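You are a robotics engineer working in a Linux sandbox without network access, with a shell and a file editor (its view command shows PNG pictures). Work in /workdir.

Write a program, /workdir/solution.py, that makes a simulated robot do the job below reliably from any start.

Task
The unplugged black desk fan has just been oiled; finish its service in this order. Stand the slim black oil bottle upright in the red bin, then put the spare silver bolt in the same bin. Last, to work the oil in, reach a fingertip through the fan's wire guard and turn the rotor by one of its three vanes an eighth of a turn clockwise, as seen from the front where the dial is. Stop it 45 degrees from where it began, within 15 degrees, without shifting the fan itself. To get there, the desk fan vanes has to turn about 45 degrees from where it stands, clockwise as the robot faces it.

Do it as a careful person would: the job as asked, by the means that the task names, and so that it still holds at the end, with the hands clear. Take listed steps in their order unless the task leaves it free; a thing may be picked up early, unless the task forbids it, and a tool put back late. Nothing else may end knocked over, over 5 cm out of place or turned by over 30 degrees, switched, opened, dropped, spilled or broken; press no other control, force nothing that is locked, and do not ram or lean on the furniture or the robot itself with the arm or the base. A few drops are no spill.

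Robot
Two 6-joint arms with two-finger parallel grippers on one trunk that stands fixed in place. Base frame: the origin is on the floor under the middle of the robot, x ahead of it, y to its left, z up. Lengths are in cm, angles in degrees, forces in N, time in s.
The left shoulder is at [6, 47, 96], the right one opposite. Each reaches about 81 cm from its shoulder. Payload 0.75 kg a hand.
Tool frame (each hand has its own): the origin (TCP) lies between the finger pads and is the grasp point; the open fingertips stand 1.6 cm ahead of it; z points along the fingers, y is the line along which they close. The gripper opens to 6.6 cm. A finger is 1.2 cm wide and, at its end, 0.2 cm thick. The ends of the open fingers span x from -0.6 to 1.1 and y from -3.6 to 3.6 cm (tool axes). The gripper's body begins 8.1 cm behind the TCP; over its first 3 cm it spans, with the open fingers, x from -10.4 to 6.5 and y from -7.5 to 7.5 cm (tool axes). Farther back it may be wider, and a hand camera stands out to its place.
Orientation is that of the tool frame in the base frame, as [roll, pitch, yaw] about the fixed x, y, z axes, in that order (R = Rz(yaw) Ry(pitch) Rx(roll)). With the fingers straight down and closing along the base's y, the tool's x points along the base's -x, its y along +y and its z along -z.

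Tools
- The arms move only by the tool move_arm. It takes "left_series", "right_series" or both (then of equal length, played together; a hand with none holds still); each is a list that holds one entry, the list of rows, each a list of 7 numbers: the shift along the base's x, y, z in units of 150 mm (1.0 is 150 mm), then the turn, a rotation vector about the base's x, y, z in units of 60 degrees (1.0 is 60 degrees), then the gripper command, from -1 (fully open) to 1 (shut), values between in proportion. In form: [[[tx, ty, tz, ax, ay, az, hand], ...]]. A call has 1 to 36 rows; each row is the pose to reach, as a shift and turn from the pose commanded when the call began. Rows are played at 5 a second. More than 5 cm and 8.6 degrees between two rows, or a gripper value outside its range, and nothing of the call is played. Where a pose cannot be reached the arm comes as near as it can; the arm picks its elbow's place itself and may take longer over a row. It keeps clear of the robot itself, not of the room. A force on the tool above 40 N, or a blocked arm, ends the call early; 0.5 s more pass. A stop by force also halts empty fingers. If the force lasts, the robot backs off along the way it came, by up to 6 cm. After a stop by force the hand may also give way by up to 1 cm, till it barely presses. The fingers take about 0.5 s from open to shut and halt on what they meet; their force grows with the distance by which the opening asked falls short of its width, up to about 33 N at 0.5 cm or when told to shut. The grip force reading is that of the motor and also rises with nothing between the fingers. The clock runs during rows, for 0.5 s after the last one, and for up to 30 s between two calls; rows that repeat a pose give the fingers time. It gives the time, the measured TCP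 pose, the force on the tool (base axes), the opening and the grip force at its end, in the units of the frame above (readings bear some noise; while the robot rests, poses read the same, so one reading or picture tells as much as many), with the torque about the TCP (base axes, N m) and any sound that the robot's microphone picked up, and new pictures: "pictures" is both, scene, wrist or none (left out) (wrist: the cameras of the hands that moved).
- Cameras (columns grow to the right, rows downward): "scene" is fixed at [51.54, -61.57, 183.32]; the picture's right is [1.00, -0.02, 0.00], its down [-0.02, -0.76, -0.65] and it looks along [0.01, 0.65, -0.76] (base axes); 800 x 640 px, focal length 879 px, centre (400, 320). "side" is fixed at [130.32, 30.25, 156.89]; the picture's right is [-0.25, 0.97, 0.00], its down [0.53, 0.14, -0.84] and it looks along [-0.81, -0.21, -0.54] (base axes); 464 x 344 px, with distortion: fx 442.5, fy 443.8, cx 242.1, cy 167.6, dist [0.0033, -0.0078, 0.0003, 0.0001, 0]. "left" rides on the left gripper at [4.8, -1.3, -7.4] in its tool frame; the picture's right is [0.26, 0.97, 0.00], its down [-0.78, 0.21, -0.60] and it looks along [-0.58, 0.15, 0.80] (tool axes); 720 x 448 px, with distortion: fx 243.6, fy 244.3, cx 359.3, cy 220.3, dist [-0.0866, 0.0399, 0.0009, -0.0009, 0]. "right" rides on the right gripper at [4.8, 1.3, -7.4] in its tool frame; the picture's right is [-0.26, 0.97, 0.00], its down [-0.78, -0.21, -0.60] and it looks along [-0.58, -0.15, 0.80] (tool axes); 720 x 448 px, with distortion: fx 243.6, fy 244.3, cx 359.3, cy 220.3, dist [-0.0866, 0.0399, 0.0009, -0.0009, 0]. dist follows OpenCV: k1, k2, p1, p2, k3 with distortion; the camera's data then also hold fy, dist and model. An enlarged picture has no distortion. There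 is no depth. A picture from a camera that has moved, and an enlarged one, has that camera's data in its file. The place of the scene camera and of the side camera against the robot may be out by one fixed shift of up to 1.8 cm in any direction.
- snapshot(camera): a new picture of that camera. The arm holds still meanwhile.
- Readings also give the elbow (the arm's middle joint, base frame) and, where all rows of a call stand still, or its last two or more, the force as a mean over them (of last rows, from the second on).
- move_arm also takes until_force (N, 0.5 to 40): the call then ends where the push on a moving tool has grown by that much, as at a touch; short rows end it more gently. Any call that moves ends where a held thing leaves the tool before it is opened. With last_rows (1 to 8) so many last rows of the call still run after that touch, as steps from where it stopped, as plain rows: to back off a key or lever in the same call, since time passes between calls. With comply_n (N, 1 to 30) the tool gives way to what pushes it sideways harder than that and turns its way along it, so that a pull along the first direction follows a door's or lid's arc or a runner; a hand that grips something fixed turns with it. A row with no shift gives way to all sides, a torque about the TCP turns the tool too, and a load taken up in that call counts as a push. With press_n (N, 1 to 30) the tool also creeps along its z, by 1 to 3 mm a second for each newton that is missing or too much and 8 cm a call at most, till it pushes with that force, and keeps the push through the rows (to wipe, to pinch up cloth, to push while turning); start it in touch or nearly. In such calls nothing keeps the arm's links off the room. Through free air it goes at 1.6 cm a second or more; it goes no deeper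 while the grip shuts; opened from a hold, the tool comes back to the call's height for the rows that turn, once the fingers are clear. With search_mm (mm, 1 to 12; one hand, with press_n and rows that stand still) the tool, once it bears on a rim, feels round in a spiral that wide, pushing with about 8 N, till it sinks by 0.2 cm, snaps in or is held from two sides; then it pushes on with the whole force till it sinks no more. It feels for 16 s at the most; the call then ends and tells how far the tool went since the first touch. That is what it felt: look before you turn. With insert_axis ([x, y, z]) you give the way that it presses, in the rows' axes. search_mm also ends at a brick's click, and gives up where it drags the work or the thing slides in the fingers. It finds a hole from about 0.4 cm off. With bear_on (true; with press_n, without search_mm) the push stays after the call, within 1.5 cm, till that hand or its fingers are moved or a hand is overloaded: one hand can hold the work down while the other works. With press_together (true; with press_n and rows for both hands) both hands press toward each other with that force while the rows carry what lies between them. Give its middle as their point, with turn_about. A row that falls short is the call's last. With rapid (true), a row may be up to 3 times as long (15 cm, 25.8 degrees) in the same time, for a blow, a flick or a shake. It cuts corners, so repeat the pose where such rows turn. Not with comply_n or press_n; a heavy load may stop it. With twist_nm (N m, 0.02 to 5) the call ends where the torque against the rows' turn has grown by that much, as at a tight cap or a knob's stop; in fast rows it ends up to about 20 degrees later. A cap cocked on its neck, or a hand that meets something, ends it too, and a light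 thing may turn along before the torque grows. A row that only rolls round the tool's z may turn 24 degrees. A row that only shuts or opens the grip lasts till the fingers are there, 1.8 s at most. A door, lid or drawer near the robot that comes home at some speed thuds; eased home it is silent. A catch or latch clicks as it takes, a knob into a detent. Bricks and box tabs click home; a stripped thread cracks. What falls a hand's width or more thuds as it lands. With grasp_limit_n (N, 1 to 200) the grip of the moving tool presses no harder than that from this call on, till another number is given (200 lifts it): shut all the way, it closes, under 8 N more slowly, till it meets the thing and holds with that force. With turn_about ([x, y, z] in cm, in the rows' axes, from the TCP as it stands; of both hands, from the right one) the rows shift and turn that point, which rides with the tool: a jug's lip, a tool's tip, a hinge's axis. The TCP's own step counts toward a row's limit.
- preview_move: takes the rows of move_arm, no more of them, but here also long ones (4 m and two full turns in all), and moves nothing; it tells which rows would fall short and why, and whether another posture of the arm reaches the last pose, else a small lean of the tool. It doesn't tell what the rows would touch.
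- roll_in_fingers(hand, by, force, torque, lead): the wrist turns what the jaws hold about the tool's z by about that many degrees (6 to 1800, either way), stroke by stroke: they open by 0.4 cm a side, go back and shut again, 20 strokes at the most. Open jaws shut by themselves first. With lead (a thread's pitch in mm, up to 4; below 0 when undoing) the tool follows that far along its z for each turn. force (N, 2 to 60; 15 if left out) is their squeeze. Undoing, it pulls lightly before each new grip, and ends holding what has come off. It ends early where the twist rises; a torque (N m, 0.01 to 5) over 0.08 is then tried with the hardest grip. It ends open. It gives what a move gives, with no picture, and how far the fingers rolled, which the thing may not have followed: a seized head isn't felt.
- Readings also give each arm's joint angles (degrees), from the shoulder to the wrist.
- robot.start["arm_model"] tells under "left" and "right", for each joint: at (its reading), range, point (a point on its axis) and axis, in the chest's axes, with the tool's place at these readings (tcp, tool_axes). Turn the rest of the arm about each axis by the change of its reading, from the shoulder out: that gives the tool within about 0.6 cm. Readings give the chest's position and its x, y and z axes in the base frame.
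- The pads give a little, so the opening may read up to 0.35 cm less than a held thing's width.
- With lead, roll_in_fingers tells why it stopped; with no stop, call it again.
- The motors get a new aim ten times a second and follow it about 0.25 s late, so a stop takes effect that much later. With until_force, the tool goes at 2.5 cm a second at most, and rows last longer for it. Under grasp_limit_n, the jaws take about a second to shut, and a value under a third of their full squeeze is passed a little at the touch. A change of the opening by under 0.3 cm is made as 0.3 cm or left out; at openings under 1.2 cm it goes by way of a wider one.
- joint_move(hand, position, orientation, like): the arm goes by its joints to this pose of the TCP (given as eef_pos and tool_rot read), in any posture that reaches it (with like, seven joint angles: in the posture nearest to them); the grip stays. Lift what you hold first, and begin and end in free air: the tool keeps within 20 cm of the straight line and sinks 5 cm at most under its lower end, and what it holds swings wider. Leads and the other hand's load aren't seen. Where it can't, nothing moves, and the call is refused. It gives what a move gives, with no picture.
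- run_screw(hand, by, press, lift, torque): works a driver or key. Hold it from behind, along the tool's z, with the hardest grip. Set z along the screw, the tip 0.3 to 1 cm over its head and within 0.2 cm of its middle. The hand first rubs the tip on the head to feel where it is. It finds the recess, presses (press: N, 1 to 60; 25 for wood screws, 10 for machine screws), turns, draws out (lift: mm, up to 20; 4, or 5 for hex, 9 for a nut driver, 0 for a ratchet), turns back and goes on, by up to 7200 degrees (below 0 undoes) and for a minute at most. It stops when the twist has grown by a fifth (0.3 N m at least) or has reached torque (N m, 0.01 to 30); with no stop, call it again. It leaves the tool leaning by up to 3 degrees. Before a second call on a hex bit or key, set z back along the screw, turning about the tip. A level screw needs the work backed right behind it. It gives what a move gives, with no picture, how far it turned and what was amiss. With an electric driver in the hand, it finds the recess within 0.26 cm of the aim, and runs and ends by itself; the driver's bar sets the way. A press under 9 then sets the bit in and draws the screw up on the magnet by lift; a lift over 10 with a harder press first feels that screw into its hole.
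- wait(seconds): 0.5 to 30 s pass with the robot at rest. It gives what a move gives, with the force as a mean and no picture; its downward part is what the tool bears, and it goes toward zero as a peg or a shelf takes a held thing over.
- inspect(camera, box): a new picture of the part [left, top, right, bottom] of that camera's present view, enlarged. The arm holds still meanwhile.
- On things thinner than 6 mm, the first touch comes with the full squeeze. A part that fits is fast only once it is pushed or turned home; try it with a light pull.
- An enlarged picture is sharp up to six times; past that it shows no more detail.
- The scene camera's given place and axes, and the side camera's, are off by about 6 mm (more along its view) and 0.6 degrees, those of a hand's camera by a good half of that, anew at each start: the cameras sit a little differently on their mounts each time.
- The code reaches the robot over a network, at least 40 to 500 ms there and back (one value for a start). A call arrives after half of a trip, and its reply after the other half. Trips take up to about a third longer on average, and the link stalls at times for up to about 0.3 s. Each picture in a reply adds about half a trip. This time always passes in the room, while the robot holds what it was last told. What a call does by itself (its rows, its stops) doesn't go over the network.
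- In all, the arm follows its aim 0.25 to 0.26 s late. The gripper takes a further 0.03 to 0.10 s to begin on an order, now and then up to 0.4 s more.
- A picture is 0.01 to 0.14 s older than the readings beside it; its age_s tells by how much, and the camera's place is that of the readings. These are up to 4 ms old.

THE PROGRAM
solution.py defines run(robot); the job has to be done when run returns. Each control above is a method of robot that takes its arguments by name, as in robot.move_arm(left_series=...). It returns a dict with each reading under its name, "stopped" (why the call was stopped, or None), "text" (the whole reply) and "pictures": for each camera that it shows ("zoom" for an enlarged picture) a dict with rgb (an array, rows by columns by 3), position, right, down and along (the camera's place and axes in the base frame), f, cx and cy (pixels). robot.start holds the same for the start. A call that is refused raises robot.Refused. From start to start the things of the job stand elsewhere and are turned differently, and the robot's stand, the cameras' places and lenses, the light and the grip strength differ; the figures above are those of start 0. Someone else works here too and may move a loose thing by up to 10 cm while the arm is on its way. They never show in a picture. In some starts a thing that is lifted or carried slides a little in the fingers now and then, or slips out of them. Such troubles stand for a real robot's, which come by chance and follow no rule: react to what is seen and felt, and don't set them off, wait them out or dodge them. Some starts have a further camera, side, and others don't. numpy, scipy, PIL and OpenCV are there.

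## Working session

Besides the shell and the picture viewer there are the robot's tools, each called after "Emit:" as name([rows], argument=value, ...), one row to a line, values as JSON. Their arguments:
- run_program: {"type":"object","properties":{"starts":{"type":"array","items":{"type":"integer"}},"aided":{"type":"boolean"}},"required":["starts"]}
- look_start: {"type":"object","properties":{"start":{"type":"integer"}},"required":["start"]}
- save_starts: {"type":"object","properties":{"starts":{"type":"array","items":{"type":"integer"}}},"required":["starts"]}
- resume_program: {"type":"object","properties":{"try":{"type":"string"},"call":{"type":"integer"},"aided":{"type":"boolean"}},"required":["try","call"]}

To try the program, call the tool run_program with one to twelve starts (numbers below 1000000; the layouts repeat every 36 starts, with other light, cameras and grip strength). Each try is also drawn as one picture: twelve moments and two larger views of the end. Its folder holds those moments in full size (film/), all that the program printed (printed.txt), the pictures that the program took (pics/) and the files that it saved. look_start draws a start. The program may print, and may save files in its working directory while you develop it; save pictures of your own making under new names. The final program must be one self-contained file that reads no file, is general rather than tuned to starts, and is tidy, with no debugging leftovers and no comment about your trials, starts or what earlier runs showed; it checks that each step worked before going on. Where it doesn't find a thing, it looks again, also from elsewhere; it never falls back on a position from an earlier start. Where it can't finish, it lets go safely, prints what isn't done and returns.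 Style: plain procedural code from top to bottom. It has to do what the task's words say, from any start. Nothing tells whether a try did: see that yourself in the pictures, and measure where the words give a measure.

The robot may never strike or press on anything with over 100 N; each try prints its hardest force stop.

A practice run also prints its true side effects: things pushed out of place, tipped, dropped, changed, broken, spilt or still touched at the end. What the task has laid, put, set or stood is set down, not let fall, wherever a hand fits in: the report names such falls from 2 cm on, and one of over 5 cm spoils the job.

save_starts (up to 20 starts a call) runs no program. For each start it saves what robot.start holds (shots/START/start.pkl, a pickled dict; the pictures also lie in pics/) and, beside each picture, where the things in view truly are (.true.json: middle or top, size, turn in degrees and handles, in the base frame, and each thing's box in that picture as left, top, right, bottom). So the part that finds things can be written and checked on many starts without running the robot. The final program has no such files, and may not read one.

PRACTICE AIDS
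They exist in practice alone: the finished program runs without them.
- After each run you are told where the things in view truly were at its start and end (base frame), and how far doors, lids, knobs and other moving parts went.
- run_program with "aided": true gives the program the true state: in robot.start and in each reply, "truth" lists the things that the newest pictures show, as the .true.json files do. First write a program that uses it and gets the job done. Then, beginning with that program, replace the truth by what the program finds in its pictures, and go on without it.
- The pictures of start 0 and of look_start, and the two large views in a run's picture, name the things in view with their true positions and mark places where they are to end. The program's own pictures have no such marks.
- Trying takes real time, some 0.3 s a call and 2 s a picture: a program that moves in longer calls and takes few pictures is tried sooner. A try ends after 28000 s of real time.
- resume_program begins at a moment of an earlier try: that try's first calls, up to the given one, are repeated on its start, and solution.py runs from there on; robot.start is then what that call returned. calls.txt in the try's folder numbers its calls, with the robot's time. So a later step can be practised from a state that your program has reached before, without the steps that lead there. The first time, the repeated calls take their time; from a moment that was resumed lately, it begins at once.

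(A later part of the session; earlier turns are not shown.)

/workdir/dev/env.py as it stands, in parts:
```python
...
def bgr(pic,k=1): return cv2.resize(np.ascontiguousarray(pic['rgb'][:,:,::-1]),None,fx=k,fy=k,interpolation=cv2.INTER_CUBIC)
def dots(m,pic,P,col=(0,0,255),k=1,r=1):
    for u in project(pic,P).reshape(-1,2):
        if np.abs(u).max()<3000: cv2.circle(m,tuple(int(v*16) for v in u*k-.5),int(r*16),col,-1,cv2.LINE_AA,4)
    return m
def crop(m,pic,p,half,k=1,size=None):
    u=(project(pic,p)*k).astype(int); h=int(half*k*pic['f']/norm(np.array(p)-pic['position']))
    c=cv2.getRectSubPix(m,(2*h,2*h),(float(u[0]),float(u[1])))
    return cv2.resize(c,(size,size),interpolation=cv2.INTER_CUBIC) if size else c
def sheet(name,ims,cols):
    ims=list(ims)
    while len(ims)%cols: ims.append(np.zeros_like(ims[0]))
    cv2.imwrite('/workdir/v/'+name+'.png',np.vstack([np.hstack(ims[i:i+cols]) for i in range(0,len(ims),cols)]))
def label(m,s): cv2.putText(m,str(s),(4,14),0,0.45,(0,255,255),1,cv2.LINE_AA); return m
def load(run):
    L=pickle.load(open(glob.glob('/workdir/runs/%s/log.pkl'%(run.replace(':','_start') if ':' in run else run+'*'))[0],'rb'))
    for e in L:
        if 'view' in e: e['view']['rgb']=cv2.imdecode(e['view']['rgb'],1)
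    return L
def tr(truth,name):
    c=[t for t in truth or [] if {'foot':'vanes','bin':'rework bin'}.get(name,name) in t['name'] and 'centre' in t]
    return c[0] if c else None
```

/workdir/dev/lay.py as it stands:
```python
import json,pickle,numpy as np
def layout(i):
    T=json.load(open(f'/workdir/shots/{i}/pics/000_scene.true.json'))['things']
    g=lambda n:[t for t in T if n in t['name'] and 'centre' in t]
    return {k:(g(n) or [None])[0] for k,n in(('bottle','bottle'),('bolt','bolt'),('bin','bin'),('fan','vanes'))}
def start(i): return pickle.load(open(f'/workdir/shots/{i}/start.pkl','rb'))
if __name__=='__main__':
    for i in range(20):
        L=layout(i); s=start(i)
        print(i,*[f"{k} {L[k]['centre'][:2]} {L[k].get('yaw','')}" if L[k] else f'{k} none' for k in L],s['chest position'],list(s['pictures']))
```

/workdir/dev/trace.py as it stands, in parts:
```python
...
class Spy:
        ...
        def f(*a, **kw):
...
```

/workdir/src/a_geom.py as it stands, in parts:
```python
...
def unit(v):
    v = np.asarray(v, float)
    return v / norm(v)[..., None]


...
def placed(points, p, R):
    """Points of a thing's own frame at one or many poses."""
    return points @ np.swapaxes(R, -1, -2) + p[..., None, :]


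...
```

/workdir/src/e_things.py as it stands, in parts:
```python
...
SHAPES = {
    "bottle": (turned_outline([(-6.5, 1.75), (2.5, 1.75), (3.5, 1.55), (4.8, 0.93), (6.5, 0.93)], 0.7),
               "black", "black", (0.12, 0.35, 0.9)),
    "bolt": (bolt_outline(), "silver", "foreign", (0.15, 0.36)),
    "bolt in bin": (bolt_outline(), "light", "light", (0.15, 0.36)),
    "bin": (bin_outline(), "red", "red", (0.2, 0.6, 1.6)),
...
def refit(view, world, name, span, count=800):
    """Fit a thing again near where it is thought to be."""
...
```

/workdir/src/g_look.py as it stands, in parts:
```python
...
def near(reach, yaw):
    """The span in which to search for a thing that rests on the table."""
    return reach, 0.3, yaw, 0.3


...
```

Emit:
run_program(starts=[0,3,5,10,13,19], aided=true)

```text
start 0: the program ran to its end; ended at 898 s after 364 calls; force stops 0; side effects: none; picture: runs/023_start0/film.png
truly, at the start (base frame, cm): sealed contact oil bottle middle [61.9, 5.4, 91.5], turned 70.0 degrees; rework bin top [66.0, 20.6, 85.3], turned -60.0 degrees; bolt middle [55.5, -8.7, 85.9], turned -67.0 degrees; rework bin middle [66.0, 20.6, 88.0], turned -60.0 degrees; desk fan vanes middle [69.3, -15.0, 111.5], turned to -0.0 degrees (shut 0.0, open 180.0)
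truly, at the end (base frame, cm): sealed contact oil bottle middle [71.0, 21.0, 91.8], turned 42.0 degrees; rework bin top [65.9, 20.6, 85.3], turned -60.0 degrees; bolt middle [65.6, 20.0, 86.1], turned -56.0 degrees; rework bin middle [65.9, 20.6, 88.0], turned -60.0 degrees; desk fan vanes middle [69.4, -15.1, 111.5], turned to 42.7 degrees (shut 0.0, open 180.0); desk fan speed dial middle [66.6, -15.1, 89.7], turned to 0.0 degrees (shut 0.0, open 120.0); desk fan middle [73.6, -15.0, 104.9], turned -89.0 degrees
truly, parts that move: desk fan vanes turns from 0 (shut) to 180 (open) degrees: -0 at the start, -0 to 42.7 on the way, 42.7 at the end; desk fan speed dial turns from 0 (shut) to 120 (open) degrees: 0 at the start, 0 to 0 on the way, 0 at the end; insulation tester power switch turns from -7 (shut) to 7 (open) degrees: -7 at the start, -7 to -7 on the way, -7 at the end; programming jig power switch turns from -7 (shut) to 7 (open) degrees: -7 at the start, -7 to -7 on the way, -7 at the end; programming jig flash key slides from 0 (shut) to 3 (open) mm: -0 at the start, -0 to -0 on the way, -0 at the end; programming jig test key slides from 0 (shut) to 3 (open) mm: -0 at the start, -0 to -0 on the way, -0 at the end; programming jig clamp turns from 0 (shut) to 80 (open) degrees: -0 at the start, -0 to -0 on the way, -0 at the end; insulation tester hood turns from 0 (shut) to 80 (open) degrees: -0 at the start, -0 to -0 on the way, -0 at the end
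Done: bottle and bolt are in the bin, and the rotor has turned by 40 degrees.
wall 2156 cpu 302 pics 110

start 3: the program ran to its end; ended at 823 s after 280 calls; force stops 0; side effects: none; picture: runs/023_start3/film.png
truly, at the start (base frame, cm): sealed contact oil bottle middle [51.2, -13.0, 91.5], turned 49.0 degrees; rework bin top [56.9, 12.6, 85.3], turned 113.0 degrees; bolt middle [50.5, -21.2, 85.9], turned 73.0 degrees; rework bin middle [56.9, 12.6, 88.0], turned 113.0 degrees; desk fan vanes middle [69.3, -25.0, 111.5], turned to -0.0 degrees (shut 0.0, open 180.0)
truly, at the end (base frame, cm): sealed contact oil bottle middle [61.8, 13.7, 91.8], turned 57.0 degrees; rework bin top [56.9, 12.6, 85.3], turned 113.0 degrees; bolt middle [61.9, -7.3, 85.6], turned 126.0 degrees; rework bin middle [56.9, 12.6, 88.0], turned 113.0 degrees; desk fan vanes middle [69.3, -25.0, 111.5], turned to -0.0 degrees (shut 0.0, open 180.0); desk fan speed dial middle [66.5, -25.0, 89.7], turned to 0.0 degrees (shut 0.0, open 120.0); desk fan middle [73.5, -25.0, 104.9], turned -90.0 degrees; flashed board middle [81.0, 3.0, 85.6], turned -90.0 degrees; programming jig power switch middle [88.6, -14.0, 89.8], turned to -7.0 degrees (shut -7.0, open 7.0); logger board middle [81.0, 15.0, 85.6], turned -90.0 degrees; returned board middle [90.0, 3.0, 85.6], turned -90.0 degrees; desk fan cord middle [81.1, -34.7, 86.1]; desk fan plug middle [83.8, -39.0, 87.1], turned -89.0 degrees; logger board middle [90.0, 15.0, 85.6], turned -90.0 degrees; programming jig clamp middle [100.3, -25.0, 95.8], turned to -0.0 degrees (shut 0.0, open 80.0)
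truly, parts that move: desk fan vanes turns from 0 (shut) to 180 (open) degrees: -0 at the start, -0 to -0 on the way, -0 at the end; desk fan speed dial turns from 0 (shut) to 120 (open) degrees: 0 at the start, 0 to 0 on the way, 0 at the end; programming jig power switch turns from -7 (shut) to 7 (open) degrees: -7 at the start, -7 to -7 on the way, -7 at the end; programming jig flash key slides from 0 (shut) to 3 (open) mm: -0 at the start, -0 to -0 on the way, -0 at the end; programming jig clamp turns from 0 (shut) to 80 (open) degrees: -0 at the start, -0 to -0 on the way, -0 at the end
Not done: the bolt into the bin, the rotor's turn; the bolt does not stay in the bin.
wall 1994 cpu 340 pics 73

start 5: the program ran to its end; ended at 676 s after 311 calls; force stops 0; side effects: none; picture: runs/023_start5/film.png
truly, at the start (base frame, cm): sealed contact oil bottle middle [56.6, -8.9, 91.5], turned -124.0 degrees; rework bin top [57.9, 5.6, 85.3], turned 71.0 degrees; bolt middle [50.4, -24.4, 85.9], turned 161.0 degrees; rework bin middle [57.9, 5.6, 88.0], turned 71.0 degrees; desk fan vanes middle [69.3, -25.0, 111.5], turned to -0.0 degrees (shut 0.0, open 180.0)
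truly, at the end (base frame, cm): sealed contact oil bottle middle [61.8, 1.9, 91.8], turned -75.0 degrees; rework bin top [57.9, 5.6, 85.3], turned 71.0 degrees; bolt middle [55.4, 2.8, 86.2], turned 145.0 degrees; rework bin middle [57.9, 5.6, 88.0], turned 71.0 degrees; desk fan vanes middle [69.3, -25.0, 111.5], turned to 42.2 degrees (shut 0.0, open 180.0); desk fan speed dial middle [66.5, -25.0, 89.7], turned to 0.0 degrees (shut 0.0, open 120.0); desk fan middle [73.5, -25.0, 104.9], turned -90.0 degrees
truly, parts that move: desk fan vanes turns from 0 (shut) to 180 (open) degrees: -0 at the start, -0 to 42.2 on the way, 42.2 at the end; desk fan speed dial turns from 0 (shut) to 120 (open) degrees: 0 at the start, 0 to 0 on the way, 0 at the end; programming jig power switch turns from -7 (shut) to 7 (open) degrees: -7 at the start, -7 to -7 on the way, -7 at the end; programming jig flash key slides from 0 (shut) to 3 (open) mm: -0 at the start, -0 to -0 on the way, -0 at the end; programming jig test key slides from 0 (shut) to 3 (open) mm: -0 at the start, -0 to -0 on the way, -0 at the end; insulation tester power switch turns from -7 (shut) to 7 (open) degrees: -7 at the start, -7 to -7 on the way, -7 at the end; programming jig clamp turns from 0 (shut) to 80 (open) degrees: -0 at the start, -0 to -0 on the way, -0 at the end; insulation tester hood turns from 0 (shut) to 80 (open) degrees: -0 at the start, -0 to -0 on the way, -0 at the end
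Done: bottle and bolt are in the bin, and the rotor has turned by 36 degrees.
wall 1700 cpu 205 pics 101

start 10: the program ran to its end; ended at 555 s after 237 calls; force stops 0; side effects: none; picture: runs/023_start10/film.png
truly, at the start (base frame, cm): sealed contact oil bottle middle [57.6, -8.1, 91.5], turned 4.0 degrees; rework bin top [65.7, 13.1, 85.3], turned 101.0 degrees; bolt middle [55.8, -28.1, 85.9], turned 89.0 degrees; rework bin middle [65.7, 13.1, 88.0], turned 101.0 degrees; desk fan vanes middle [69.3, -20.0, 111.5], turned to -0.0 degrees (shut 0.0, open 180.0)
truly, at the end (base frame, cm): sealed contact oil bottle middle [70.6, 15.2, 91.8], turned -14.0 degrees; rework bin top [65.8, 13.0, 85.3], turned 101.0 degrees; bolt middle [65.2, 10.1, 86.2], turned -4.0 degrees; rework bin middle [65.8, 13.0, 88.0], turned 101.0 degrees; desk fan vanes middle [69.5, -20.2, 111.5], turned to 40.2 degrees (shut 0.0, open 180.0); desk fan speed dial middle [66.6, -20.3, 89.7], turned to 0.0 degrees (shut 0.0, open 120.0); desk fan middle [73.6, -20.1, 104.9], turned -89.0 degrees
truly, parts that move: desk fan vanes turns from 0 (shut) to 180 (open) degrees: -0 at the start, -0 to 40.2 on the way, 40.2 at the end; desk fan speed dial turns from 0 (shut) to 120 (open) degrees: 0 at the start, 0 to 0 on the way, 0 at the end; insulation tester power switch turns from -7 (shut) to 7 (open) degrees: -7 at the start, -7 to -7 on the way, -7 at the end; programming jig power switch turns from -7 (shut) to 7 (open) degrees: -7 at the start, -7 to -7 on the way, -7 at the end; programming jig flash key slides from 0 (shut) to 3 (open) mm: -0 at the start, -0 to -0 on the way, -0 at the end; programming jig test key slides from 0 (shut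) to 3 (open) mm: -0 at the start, -0 to -0 on the way, -0 at the end; programming jig clamp turns from 0 (shut) to 80 (open) degrees: -0 at the start, -0 to -0 on the way, -0 at the end; insulation tester hood turns from 0 (shut) to 80 (open) degrees: -0 at the start, -0 to -0 on the way, -0 at the end
Done: bottle and bolt are in the bin, and the rotor has turned by 43 degrees.
wall 1435 cpu 209 pics 65

start 13: the program ran to its end; ended at 808 s after 300 calls; force stops 0; side effects: none; picture: runs/023_start13/film.png
truly, at the start (base frame, cm): sealed contact oil bottle middle [51.5, -7.0, 91.5], turned 177.0 degrees; rework bin top [61.1, 4.6, 85.3], turned -78.0 degrees; bolt middle [56.2, -14.5, 85.9], turned -83.0 degrees; rework bin middle [61.1, 4.6, 88.0], turned -78.0 degrees; desk fan vanes middle [69.3, -20.0, 111.5], turned to -0.0 degrees (shut 0.0, open 180.0)
truly, at the end (base frame, cm): sealed contact oil bottle middle [66.0, 7.2, 91.8], turned -145.0 degrees; rework bin top [61.1, 4.6, 85.3], turned -78.0 degrees; bolt middle [59.5, 1.5, 85.9], turned 33.0 degrees; rework bin middle [61.1, 4.6, 88.0], turned -78.0 degrees; desk fan vanes middle [69.3, -20.0, 111.5], turned to -0.0 degrees (shut 0.0, open 180.0); desk fan speed dial middle [66.5, -20.0, 89.7], turned to 0.0 degrees (shut 0.0, open 120.0); desk fan middle [73.5, -20.0, 104.9], turned -90.0 degrees; flashed board middle [81.0, 8.0, 85.6], turned -90.0 degrees; logger board middle [81.0, 20.0, 85.6], turned -90.0 degrees; programming jig power switch middle [88.6, -9.0, 89.8], turned to -7.0 degrees (shut -7.0, open 7.0); returned board middle [90.0, 8.0, 85.6], turned -90.0 degrees; logger board middle [90.0, 20.0, 85.6], turned -90.0 degrees; desk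 fan cord middle [81.1, -29.7, 86.1]; programming jig flash key middle [88.8, -25.5, 89.6], slid to -0.0 (shut 0.0, open 0.3)
truly, parts that move: desk fan vanes turns from 0 (shut) to 180 (open) degrees: -0 at the start, -0 to -0 on the way, -0 at the end; desk fan speed dial turns from 0 (shut) to 120 (open) degrees: 0 at the start, 0 to 0 on the way, 0 at the end; insulation tester power switch turns from -7 (shut) to 7 (open) degrees: -7 at the start, -7 to -7 on the way, -7 at the end; programming jig power switch turns from -7 (shut) to 7 (open) degrees: -7 at the start, -7 to -7 on the way, -7 at the end; programming jig flash key slides from 0 (shut) to 3 (open) mm: -0 at the start, -0 to -0 on the way, -0 at the end; programming jig test key slides from 0 (shut) to 3 (open) mm: -0 at the start, -0 to -0 on the way, -0 at the end; programming jig clamp turns from 0 (shut) to 80 (open) degrees: -0 at the start, -0 to -0 on the way, -0 at the end
Not done: the rotor's turn; the bolt does not stay in the bin.
wall 1981 cpu 341 pics 74

start 19: the program ran to its end; ended at 780 s after 338 calls; force stops 0; side effects: none; picture: runs/023_start19/film.png
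truly, at the start (base frame, cm): sealed contact oil bottle middle [57.2, -12.1, 91.5], turned 173.0 degrees; rework bin top [55.1, 14.2, 85.3], turned 109.0 degrees; bolt middle [54.0, -27.0, 85.9], turned 117.0 degrees; rework bin middle [55.1, 14.2, 88.0], turned 109.0 degrees; desk fan vanes middle [69.3, -20.0, 111.5], turned to -0.0 degrees (shut 0.0, open 180.0)
truly, at the end (base frame, cm): sealed contact oil bottle middle [59.8, 13.9, 91.8], turned -130.0 degrees; rework bin top [55.1, 14.2, 85.3], turned 109.0 degrees; bolt middle [52.5, 14.5, 86.2], turned 112.0 degrees; rework bin middle [55.1, 14.2, 88.0], turned 109.0 degrees; desk fan vanes middle [69.4, -20.1, 111.5], turned to 46.9 degrees (shut 0.0, open 180.0); desk fan speed dial middle [66.6, -20.1, 89.7], turned to 0.0 degrees (shut 0.0, open 120.0); desk fan middle [73.6, -20.0, 104.9], turned -89.0 degrees
truly, parts that move: desk fan vanes turns from 0 (shut) to 180 (open) degrees: -0 at the start, -0 to 46.9 on the way, 46.9 at the end; desk fan speed dial turns from 0 (shut) to 120 (open) degrees: 0 at the start, 0 to 0 on the way, 0 at the end; insulation tester power switch turns from -7 (shut) to 7 (open) degrees: -7 at the start, -7 to -7 on the way, -7 at the end; programming jig power switch turns from -7 (shut) to 7 (open) degrees: -7 at the start, -7 to -7 on the way, -7 at the end; programming jig flash key slides from 0 (shut) to 3 (open) mm: -0 at the start, -0 to -0 on the way, -0 at the end; programming jig test key slides from 0 (shut) to 3 (open) mm: -0 at the start, -0 to -0 on the way, -0 at the end; insulation tester voltage dial turns from -70 (shut) to 70 (open) degrees: -70 at the start, -70 to -70 on the way, -70 at the end; programming jig clamp turns from 0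 (shut) to 80 (open) degrees: -0 at the start, -0 to -0 on the way, -0 at the end
Done: bottle and bolt are in the bin, and the rotor has turned by 38 degrees.
wall 1834 cpu 216 pics 107
```

```bash
cd /workdir; cp -r src old/src_023; cut -c1-165 runs/023_start3/trace.txt | grep -v "find foot\|find bin" | head -90
```

```text
[0 0s]  find bottle [ 51.6 -14.2  91.5] d[ 0.4 -1.2  0. ] yaw 0  0.04 0.32
[0 0s]  find bolt [ 51.2 -22.   85.8] d[ 0.7 -0.8 -0.1] yaw -108  0.32 -0.10
[25 108s] CAL 40(4) 40(2) 47(3) 41(3) 42(1) 56(1) 40(1) 52(1) 60(2) 41(4) [ 1.4  0.3  0.3 -1.6  0.3  2.8 -0.   0.1  0.9 -3.1  0.1 -0.  10.  -2.2 -1.5  0.  -0.2  0.5 
[30 138s]  find bottle [ 52.  -12.6  91.5] d[0.8 0.4 0. ] yaw -0  0.15 0.40 0.04 0.32
[30 138s]  find bolt [ 51.  -20.2  85.8] d[ 0.5  1.  -0.1] yaw -102  0.20 0.31 0.31 -0.12
[30 138s]  plan bottle left direct 0.94 [  1.8  71.8 -18.9 -59.   -0.6  -4.7   0.   72.  -44.8  17. ]
[32 175s]  still bottle True [ 52.  -12.3  91.5] d[0.8 0.7 0. ] moved [0.  0.3 0. ] 0.33
[34 179s]  still bottle True [ 52.1 -12.4  91.5] d[0.9 0.6 0. ] moved [ 0.1 -0.1  0. ] 0.24
[38 187s] PICK bottle (array([ 2. , -0. ,  0.7]), 'ax -164') w 3.12
[38 187s]  plan bottle left direct 0.20 [  1.6  80.  -48.3 161.8  -0.7  -4.7   0.   79.9 -46.4  27.9]
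[42 195s]  watch [61.9 15.1 99.6] d[0.5 0.6 0.1] tilt 1 w 3.12
[66 223s]  touch 0.14 off [ 0.2 -0.2  0.3] tips z 93.02 [-13.0, 5.6, 0.0] w 3.12
[69 230s] PUT bottle [62.3 14.5 92.1] w 5.23
[75 240s]  find bottle [62.6 14.5 91.5] d[ 0.8  0.8 -0.3] yaw -60  0.24 0.17 0.06 0.12
[75 240s]  find bolt [ 51.  -20.2  85.8] d[ 0.5  1.  -0.1] yaw -102  0.21 0.32 0.39 0.09
[75 240s]  plan bolt right relay 1.14 [  -0.     7.2    3.6  -53.    52.2   -2.4    0.    28.6    9.9 -107.7]
[77 277s]  still bolt True [ 51.3 -20.4  85.8] d[ 0.8  0.8 -0.1] moved [ 0.3 -0.2  0. ] 0.49
[79 280s]  still bolt True [ 51.3 -20.4  85.8] d[ 0.8  0.8 -0.1] moved [-0. -0.  0.] 0.41
[89 291s]  touch 0.08 off [-0.2  0.   0.1] tips z 85.00 [-0.1, 2.2, -2.6] w 3.38
[91 294s] PICK bolt (array([ 0.4, -0. ,  0.9]), 'ax -8') w 0.83
[91 294s]  plan bolt right relay 1.03 [  -1.1   56.5  -36.6   31.3   52.3   -2.6    0.    28.1   10.8 -109. ]
[107 318s]  touch -0.4 off [ 0.1  0.2 -0.4] tips z 84.90 [-1.0, -0.5, -0.5] w 0.83
[110 324s] PUT bolt [52.4 -2.4 85.7] w 2.42
[116 334s]  find bottle [62.5 14.5 91.5] d[ 0.7  0.8 -0.3] yaw -59  0.23 0.18 0.06 0.13
[116 334s]  find bolt [52.4 -2.  85.8] d[ 0.4  0.9 -0.1] yaw -32  0.28 0.35 0.26 0.04
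[116 334s]  plan bolt left direct 1.21 [ -1.2  32.1   9.6 -20.5  -1.4   0.8   0.   24.7   3.4  30. ]
[118 362s]  still bolt True [52.7 -2.1 85.8] d[ 0.7  0.8 -0.1] moved [ 0.3 -0.2  0. ] 0.35
[120 365s]  still bolt False [52.7 -2.1 85.8] d[-4.5  8.8 -0.1] moved [0. 0. 0.] -0.10
[123 371s] PICK bolt None w 3.41
[129 380s]  find bottle [62.6 14.5 91.5] d[ 0.8  0.8 -0.3] yaw -58  0.24 0.19 0.06 0.13
[129 380s]  find bolt [57.6 -9.8 85.8] d[ 0.4  1.1 -0.1] yaw -37  0.21 0.34 -0.06 0.06
[129 380s]  plan bolt right relay 1.79 [ -1.1  25.3 -10.    4.9  52.6  -2.5   0.   30.7  -3.1  79.2]
[131 415s]  still bolt True [ 57.9 -10.2  85.8] d[ 0.7  0.7 -0.1] moved [ 0.4 -0.4  0. ] 0.40
[133 418s]  still bolt True [ 58.  -10.2  85.8] d[ 0.8  0.7 -0.1] moved [ 0. -0.  0.] 0.38
[142 427s]  touch 0.58 off [0.2 0.1 0.6] tips z 84.95 [5.6, 6.0, 0.4] w 3.41
[146 435s] PICK bolt None w 2.39
[152 445s]  find bottle [62.5 14.5 91.5] d[ 0.7  0.8 -0.3] yaw -57  0.24 0.17 0.06 0.13
[152 445s]  find bolt [58.4 -9.1 85.8] d[ 0.5  1.1 -0.1] yaw -32  0.29 0.36 -0.20 0.05
[152 445s]  plan bolt right relay 1.83 [  -1.2   26.7   -7.8  -39.4   52.4   -2.6    0.    29.1   -3.3 -100.8]
[154 479s]  still bolt True [58.7 -9.5 85.8] d[ 0.8  0.7 -0.1] moved [ 0.3 -0.3  0. ] 0.44
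[156 482s]  still bolt True [58.7 -9.5 85.8] d[ 0.8  0.7 -0.1] moved [ 0. -0.  0.] 0.43
[165 492s]  touch 0.59 off [0.2 0.3 1. ] tips z 85.38 [-14.0, -12.1, -3.3] w 3.41
[169 499s] PICK bolt None w 2.39
[175 509s]  find bottle [62.5 14.6 91.5] d[ 0.7  0.9 -0.3] yaw -58  0.23 0.19 0.06 0.13
[175 509s]  find bolt [58.5 -8.7 85.8] d[ 0.4  1.2 -0.1] yaw -39  0.29 0.32 -0.22 0.06
[175 509s]  plan bolt right relay 1.96 [  -1.1   27.7   -4.4  -23.1   52.4   -2.6    0.    29.1    2.4 -102.3]
[177 538s]  still bolt True [58.9 -9.2 85.8] d[ 0.8  0.7 -0.1] moved [ 0.4 -0.4  0. ] 0.45
[179 541s]  still bolt True [58.9 -9.2 85.8] d[ 0.8  0.7 -0.1] moved [-0. -0.  0.] 0.39
[187 550s]  touch 0.61 off [0.1 0.2 0.6] tips z 84.93 [-1.4, 0.0, 0.7] w 3.43
[191 558s] PICK bolt None w 2.39
[197 567s]  find bottle [62.6 14.6 91.5] d[ 0.8  0.9 -0.3] yaw -59  0.24 0.20 0.06 0.13
[197 567s]  find bolt [58.9 -8.4 85.8] d[ 0.4  1.1 -0.1] yaw -52  0.25 0.31 -0.12 0.10
[197 567s]  plan bolt right relay 2.21 [ -0.8  29.7   1.5 -36.   52.1  -2.3   0.   30.1   3.   71.9]
[199 605s]  still bolt True [59.2 -8.7 85.8] d[ 0.7  0.8 -0.1] moved [ 0.3 -0.3  0. ] 0.54
[201 608s]  still bolt True [59.2 -8.7 85.8] d[ 0.7  0.8 -0.1] moved [ 0. -0.  0.] 0.37
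[209 617s]  touch 0.63 off [0.1 0.  0.6] tips z 84.93 [-10.0, -9.0, -3.6] w 3.38
[213 624s] PICK bolt None w 2.39
[219 634s]  find bottle [62.6 14.5 91.5] d[ 0.8  0.8 -0.3] yaw -59  0.23 0.19 0.06 0.13
[219 634s]  find bolt [59.9 -7.8 85.8] d[ 0.4  1.1 -0.1] yaw -60  0.19 0.28 -0.31 0.09
[219 634s]  plan bolt right relay 2.36 [   0.4   32.1    1.1 -150.2   52.3   -2.6    0.    28.4    7.5 -107.9]
[221 672s]  still bolt True [60.2 -8.2 85.8] d[ 0.7  0.7 -0.1] moved [ 0.3 -0.4  0. ] 0.55
[223 675s]  still bolt True [60.2 -8.1 85.8] d[ 0.7  0.8 -0.1] moved [-0.1  0.   0. ] 0.43
[232 685s]  touch 0.7 off [0.2 0.2 0.7] tips z 84.95 [8.8, 7.3, 0.6] w 3.41
[236 692s] PICK bolt None w 2.39
[242 702s]  find bottle [62.6 14.6 91.5] d[ 0.8  0.9 -0.3] yaw -60  0.23 0.20 0.06 0.13
[242 702s]  find bolt [60.5 -6.9 85.8] d[0.  1.4 0.1] yaw 125  0.16 0.17 -0.35 0.10
[242 702s]  plan bolt right relay 2.67 [  -0.1   34.4    0.   -72.1   52.1   -2.1    0.    29.2    4.3 -107.8]
[244 740s]  still bolt True [60.9 -7.5 85.8] d[0.4 0.8 0.1] moved [ 0.4 -0.6  0. ] 0.34
[246 742s]  still bolt True [60.8 -7.7 85.8] d[0.3 0.6 0.1] moved [-0.1 -0.1  0. ] 0.25
[254 751s]  touch 0.72 off [0.  0.1 0.7] tips z 84.94 [5.8, 5.5, -1.1] w 3.41
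[258 759s] PICK bolt None w 2.39
[264 769s]  find bottle [62.6 14.6 91.5] d[ 0.8  0.9 -0.3] yaw -60  0.23 0.19 0.06 0.13
[264 769s]  find bolt [61.5 -6.7 85.8] d[0.3 1.1 0.2] yaw -54  0.19 0.22 -0.39 0.08
[264 769s]  plan bolt right relay 2.81 [  -0.3   36.4    0.1   -6.9   52.2   -2.5    0.    27.6    4.  -105.4]
[266 804s]  still bolt True [61.8 -7.1 85.8] d[0.6 0.7 0.2] moved [ 0.3 -0.3  0. ] 0.53
[268 806s]  still bolt True [61.8 -7.1 85.8] d[0.6 0.7 0.2] moved [-0.  -0.1  0. ] 0.35
[276 815s]  touch 0.75 off [0.4 0.3 1.2] tips z 85.38 [-18.6, -14.3, -2.2] w 3.41
[280 823s] PICK bolt None w 2.39
```

```bash
cd /workdir && cut -c1-165 runs/023_start13/trace.txt | grep -v "find foot\|find bin\|find bottle" | head -70; grep -h CAL runs/023_start*/trace.txt | cut -c1-260
```

```text
[0 0s]  find bolt None   0.13 -0.11
[25 102s] CAL 40(2) 51(1) 50(1) 49(1) 50(1) 58(1) 44(1) 57(1) 49(1) 57(1) [ 0.3  0.3  0.3  0.4 -0.1  4.7 -0.1 -0.2  0.7 -0.4  0.  -0.3  0.5 -0.6  5.4  0.   0.2 -0.1 
[31 134s]  find bolt [ 56.6 -14.6  85.8] d[ 0.4 -0.1 -0.1] yaw 94  -0.17 0.32 0.17 -0.11
[31 134s]  plan bottle left direct 0.68 [  1.8  57.7  23.4  24.6  -1.9   4.1   0.   72.2 -50.  -10.6]
[31 134s]  plan bottle right direct 1.30 [   1.8   65.1   38.2 -104.1    2.2   -3.2    0.    76.2  -37.2  -20.8]
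[33 171s]  still bottle False [51.9 -7.  91.5] d[ 0.4 -0.   0. ] moved [0. 0. 0.] 0.17
[33 171s] PICK bottle None w 6.6
[38 179s]  find bolt [ 56.6 -14.6  85.8] d[ 0.4 -0.1 -0.1] yaw 95  -0.10 0.31 0.21 -0.11
[38 179s]  plan bottle left direct 0.71 [  1.5  57.9  23.   -9.4  -1.9   4.2   0.   68.1 -42.2   6.7]
[38 179s]  plan bottle right direct 1.33 [  1.7  69.2 -31.7 -20.3   2.4  -3.6   0.   80.    8.7 -61.8]
[38 179s]  plan bottle right relay 0.75 [  1.2  33.7 -11.2  64.9  53.1  -6.3   0.   72.7 -28.3 -25.5]
[40 216s]  still bottle True [52.  -6.9 91.5] d[0.5 0.1 0. ] moved [0.2 0.2 0. ] 0.37
[42 219s]  still bottle True [52.2 -6.9 91.5] d[0.7 0.1 0. ] moved [0.2 0.  0. ] 0.44
[46 226s] PICK bottle (array([ 1.1, -0. ,  1.1]), 'ax -126') w 3.28
[46 226s]  plan bottle right relay 0.63 [   1.4   17.    -9.1 -117.7   53.3   -6.6    0.     0.4   43.4    4.2]
[61 246s]  touch 0.07 off [0.2 0.5 0.1] tips z 91.30 [-7.3, -4.1, -2.8] w 3.28
[64 251s] PUT bottle [53.4 -6.  91.6] w 5.16
[70 260s]  find bolt [ 56.6 -14.6  85.8] d[ 0.4 -0.1 -0.1] yaw 95  -0.14 0.34 -0.07 -0.10
[70 260s]  plan bottle left direct 0.73 [  1.8  57.8  22.3 -71.3  -2.    4.3   0.   63.7  19.7  62.5]
[70 260s]  plan bottle right direct 1.36 [  1.8  66.7 -36.1 -42.4   2.3  -3.3   0.1  75.  -42.6 -33.4]
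[72 296s]  still bottle True [53.4 -6.3 91.5] d[0.6 0.1 0. ] moved [0.2 0.1 0. ] 0.21
[74 299s]  still bottle False [53.4 -6.3 91.5] d[0.6 0.1 0. ] moved [0. 0. 0.] 0.15
[77 304s] PICK bottle None w 6.6
[82 312s]  find bolt [ 56.6 -14.6  85.8] d[ 0.4 -0.1 -0.1] yaw 95  -0.09 0.33 -0.09 -0.11
[82 312s]  plan bottle left direct 0.73 [ 1.8 57.7 22.7 23.8 -2.   4.3  0.  76.6 -0.3 57.9]
[82 312s]  plan bottle right direct 1.34 [  1.7  64.4  39.6 -50.7   2.4  -3.5   0.   44.1 -40.2 -16.1]
[82 312s]  plan bottle right relay 0.76 [  1.3  35.5  12.5  46.3  53.3  -6.3   0.   -3.4   0.1 -17.4]
[84 347s]  still bottle True [53.2 -6.3 91.5] d[0.4 0.1 0. ] moved [0.4 0.3 0. ] 0.30
[86 351s]  still bottle True [53.4 -6.1 91.5] d[0.6 0.3 0. ] moved [0.1 0.2 0. ] 0.37
[90 357s] PICK bottle (array([1.1, 0. , 1.2]), 'ax -128') w 3.28
[90 357s]  plan bottle right relay 0.63 [  1.   75.  -23.2 -59.8  53.2  -6.6   0.   68.8  -7.6 -34. ]
[105 377s]  touch -0.01 off [ 0.1  0.2 -0. ] tips z 91.28 [-10.5, -7.2, -3.4] w 3.28
[108 382s] PUT bottle [53.3 -6.4 91.5] w 5.18
[114 391s]  find bolt [ 56.7 -14.6  85.8] d[ 0.5 -0.1 -0.1] yaw 95  -0.21 0.32 -0.01 -0.09
[114 391s]  plan bottle left direct 0.73 [  1.8  58.7  22.3 -47.9  -1.9   4.2   0.   77.9 -25.   36.2]
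[114 391s]  plan bottle right direct 1.39 [  1.7  58.4  50.  -46.8   2.3  -3.9   0.   69.  -37.6 -99.5]
[116 424s]  still bottle False [53.1 -6.8 91.5] d[ 0.4 -0.   0. ] moved [0. 0. 0.] 0.15
[116 424s] PICK bottle None w 6.6
[121 432s]  find bolt [ 56.6 -14.6  85.8] d[ 0.4 -0.1 -0.1] yaw 94  -0.18 0.35 0.00 -0.11
[121 432s]  plan bottle left direct 0.73 [  1.7  58.7  22.8 -29.2  -1.9   4.1   0.   59.5 -16.3  31.2]
[121 432s]  plan bottle right direct 1.34 [  1.7  67.1  35.4 -91.5   2.2  -3.5   0.   68.   19.7 -21.4]
[121 432s]  plan bottle right relay 0.74 [  1.7  35.8  13.7   7.4  53.2  -6.2   0.   63.4  10.4 -26.6]
[123 468s]  still bottle True [53.2 -6.8 91.5] d[0.5 0.  0. ] moved [0.4 0.2 0. ] 0.30
[125 471s]  still bottle True [53.3 -6.6 91.5] d[0.6 0.2 0. ] moved [0.1 0.1 0. ] 0.36
[129 478s] PICK bottle (array([1.4, 0. , 1.5]), 'ax -128') w 3.28
[129 478s]  plan bottle right relay 0.63 [  1.6  56.4 -32.5 -39.1  53.3  -6.5   0.   15.   11.8 -17.3]
[144 498s]  touch 0.04 off [0.2 0.2 0.1] tips z 91.80 [-0.5, -2.5, -1.2] w 3.28
[147 503s] PUT bottle [53.5 -6.3 91.6] w 5.18
[153 512s]  find bolt [ 56.6 -14.6  85.8] d[ 0.4 -0.1 -0.1] yaw 94  -0.16 0.35 -0.08 -0.12
[153 512s]  plan bottle left direct 0.93 [  1.3  56.6 -15.5  22.1  -2.3   4.4   0.7  12.   -3.8  18.3]
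[153 512s]  plan bottle right direct 1.34 [  1.8  67.4  35.  -26.2   2.2  -3.2   0.   63.1 -29.4   2.5]
[155 542s]  still bottle True [53.2 -6.5 91.5] d[ 0.4 -0.   0. ] moved [-0.  0.  0.] 0.25
[157 545s]  still bottle True [52.9 -6.1 91.5] d[0.1 0.4 0. ] moved [-0.3  0.4  0. ] 0.25
[161 552s] PICK bottle (array([1.3, 0. , 0.9]), 'ax -149') w 3.28
[161 552s]  plan bottle left direct 0.33 [  1.2  12.3  43.7   7.6  -2.5   4.7   0.   73.1 -41.3   3.8]
[165 560s]  watch [ 65.7   8.5 100. ] d[ 0.1  0.4 -0. ] tilt 1 w 3.28
[190 584s]  touch -0.04 off [ 0.4 -0.3  0.5] tips z 92.33 [-21.3, 9.7, 0.4] w 3.28
[193 589s] PUT bottle [66.   7.7 92.3] w 5.16
[199 598s]  find bolt [ 56.7 -14.6  85.8] d[ 0.5 -0.1 -0.1] yaw 95  0.10 0.32 0.22 -0.10
[199 598s]  plan bolt right direct 4.61 [ -1.2  26.4  21.7  27.4   0.5  -4.5   1.   51.4 -16.6  12.1]
[199 598s]  plan bolt right relay 1.57 [ -1.1  17.7   6.9 -50.6  51.8  -4.1   0.   28.1  -4.4  82. ]
[201 628s]  still bolt True [ 56.7 -14.5  85.8] d[ 0.5  0.  -0.1] moved [0.1 0.1 0. ] 0.26
[203 631s]  still bolt True [ 56.7 -14.5  85.8] d[ 0.5  0.  -0.1] moved [ 0. -0.  0.] 0.31
[213 640s]  touch 0.38 off [-0.1 -0.   0.4] tips z 85.01 [-11.5, -5.1, 0.9] w 3.44
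[215 643s] PICK bolt (array([-0.6,  0. ,  1.5]), 'ax 166') w 0.84
[215 643s]  plan bolt right relay 1.12 [-0.3  5.  31.9 84.8 51.8 -4.4  0.  27.9 -4.8 80.4]
[231 664s]  touch -0.39 off [ 0.2  0.2 -0.4] tips z 85.10 [-5.7, -7.5, -2.7] w 0.84
[234 669s] PUT bolt [52.1 -4.1 85.6] w 2.44
[240 678s]  find bolt [51.7 -4.1 85.8] d[0.2 0.3 0. ] yaw -40  0.27 0.41 0.53 -0.03
[240 678s]  plan bolt left direct 2.23 [ -1.2  33.1   9.9 176.    3.2  -4.2   0.   42.8  -8.  -32. ]
[25 108s] CAL 43(2) 56(1) 54(1) 50(1) 51(1) 45(1) 43(2) 46(2) 47(2) 54(1) [ 1.3  0.4  0.3 -3.4 -0.8  1.1 -0.1  0.1  0.8 -0.9  0.2 -0.3  1.4 -0.1  2.6 -0.  -0.1  0.2  1.9 -1.4 -0.2] [ 73.3 -15.2  85. ] d[ 0.4 -0.2  0. ]
[25 101s] CAL 43(2) 51(2) 45(1) 43(1) 50(2) 57(1) 41(1) 55(2) 48(1) 53(1) [ 0.8  0.2  0.3 -3.6 -2.4 -1.8 -0.2  0.2  0.7 -1.1  0.1 -0.1  1.6  0.9  2.1  0.1 -0.2  0.2  0.8 -1.6 -0.6] [ 73.2 -20.7  85. ] d[ 0.3 -0.7  0. ]
[25 102s] CAL 40(2) 51(1) 50(1) 49(1) 50(1) 58(1) 44(1) 57(1) 49(1) 57(1) [ 0.3  0.3  0.3  0.4 -0.1  4.7 -0.1 -0.2  0.7 -0.4  0.  -0.3  0.5 -0.6  5.4  0.   0.2 -0.1  1.7 -1.8 -0.1] [ 73.3 -19.9  85. ] d[0.4 0.1 0. ]
[25 105s] CAL 37(4) 46(2) 45(2) 46(2) 47(1) 61(1) 42(1) 61(1) 50(1) 58(1) [-0.6  0.3  0.3  3.6  0.5 -0.1 -0.2 -0.2  0.5 -0.7  0.1 -0.2  2.4 -0.4  1.4  0.1  0.2  0.1  1.4  1.6 -0.1] [ 73.2 -19.5  85. ] d[0.3 0.5 0. ]
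[25 108s] CAL 40(4) 40(2) 47(3) 41(3) 42(1) 56(1) 40(1) 52(1) 60(2) 41(4) [ 1.4  0.3  0.3 -1.6  0.3  2.8 -0.   0.1  0.9 -3.1  0.1 -0.  10.  -2.2 -1.5  0.  -0.2  0.5  0.3  1.8 -0.1] [ 73.8 -24.1  85. ] d[0.9 0.9 0. ]
[25 104s] CAL 25(58) 38(1) 46(2) 44(3) 41(2) 48(2) 42(2) 48(2) 52(1) 48(2) [ 0.2  0.1  0.3  1.8  0.9 -0.8  0.1 -0.4  0.6 -0.1  0.2 -0.   0.3 -1.9 -1.5 -0.2  0.3  0.2  2.   2.6 -0.6] [ 73.6 -24.6  85. ] d[0.7 0.4 0. ]
```

```bash
cd /workdir && cat > dev/l1.py <<'EOF'
"""l1.py run:start:tag:name[:call,call] -> crops of logged views with the truth outline and scores"""
from env import *
def frame_shift(L):
    e=[e for e in L if e['tag']=='watch' or e['tag']=='still_there'][0]; t=tr(e['truth'],'foot')
    return np.zeros(3)
def outline(v,name,pose):
    (P,a,b),*_=SHAPES[name]; p,R=pose
    if name!='bin':
        side=unit(np.cross(R[:,2],Z if 'bolt' in name else v['position']-p)); R=np.stack([np.cross(side,R[:,2]),side,R[:,2]],-1)
    e=(v['position']-p)@R-P; return placed(P[(e*a).sum(1)*(e*b).sum(1)<0],p,R)
if __name__=='__main__':
  ims=[]
  for spec in sys.argv[1:]:
    run,st,tag,name,*calls=spec.split(':'); L=load(run+':'+st)
    for e in L:
        if e['tag']==tag and name in e['world'] and (not calls or str(e['call']) in calls[0].split(',')):
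            v=e['view']; f,s=refit(v,e['world'],name,near(2,15)); m=dots(bgr(v,1),v,outline(v,name,f),(0,255,255),1,1)
            ims.append(label(crop(m,v,f[0],{'bolt':6,'bottle':10,'bin':13}[name],1,240),'%s %d %s %.2f'%(st,e['call'],e.get('hand',v.get('name')),s)))
  sheet('m',ims,6)
EOF
python3 dev/l1.py 023:13:still_there:bottle:33,40,42,72,74,116,155,157 023:3:still_there:bottle:32,34 023:3:survey:bottle:27,28,29,30,72,73,74,75 023:13:survey:bottle:28,29,30,31,196,197,198,199; sed -n '/find bolt/p' runs/023_start13/trace.txt | tail -4 | cut -c1-150
```

```text
[153 512s]  find bolt [ 56.6 -14.6  85.8] d[ 0.4 -0.1 -0.1] yaw 94  -0.16 0.35 -0.08 -0.12
[199 598s]  find bolt [ 56.7 -14.6  85.8] d[ 0.5 -0.1 -0.1] yaw 95  0.10 0.32 0.22 -0.10
[240 678s]  find bolt [51.7 -4.1 85.8] d[0.2 0.3 0. ] yaw -40  0.27 0.41 0.53 -0.03
[253 724s]  find bolt [51.6 -4.  85.8] d[0.1 0.4 0. ] yaw -40  0.28 0.47 0.54 -0.03
```

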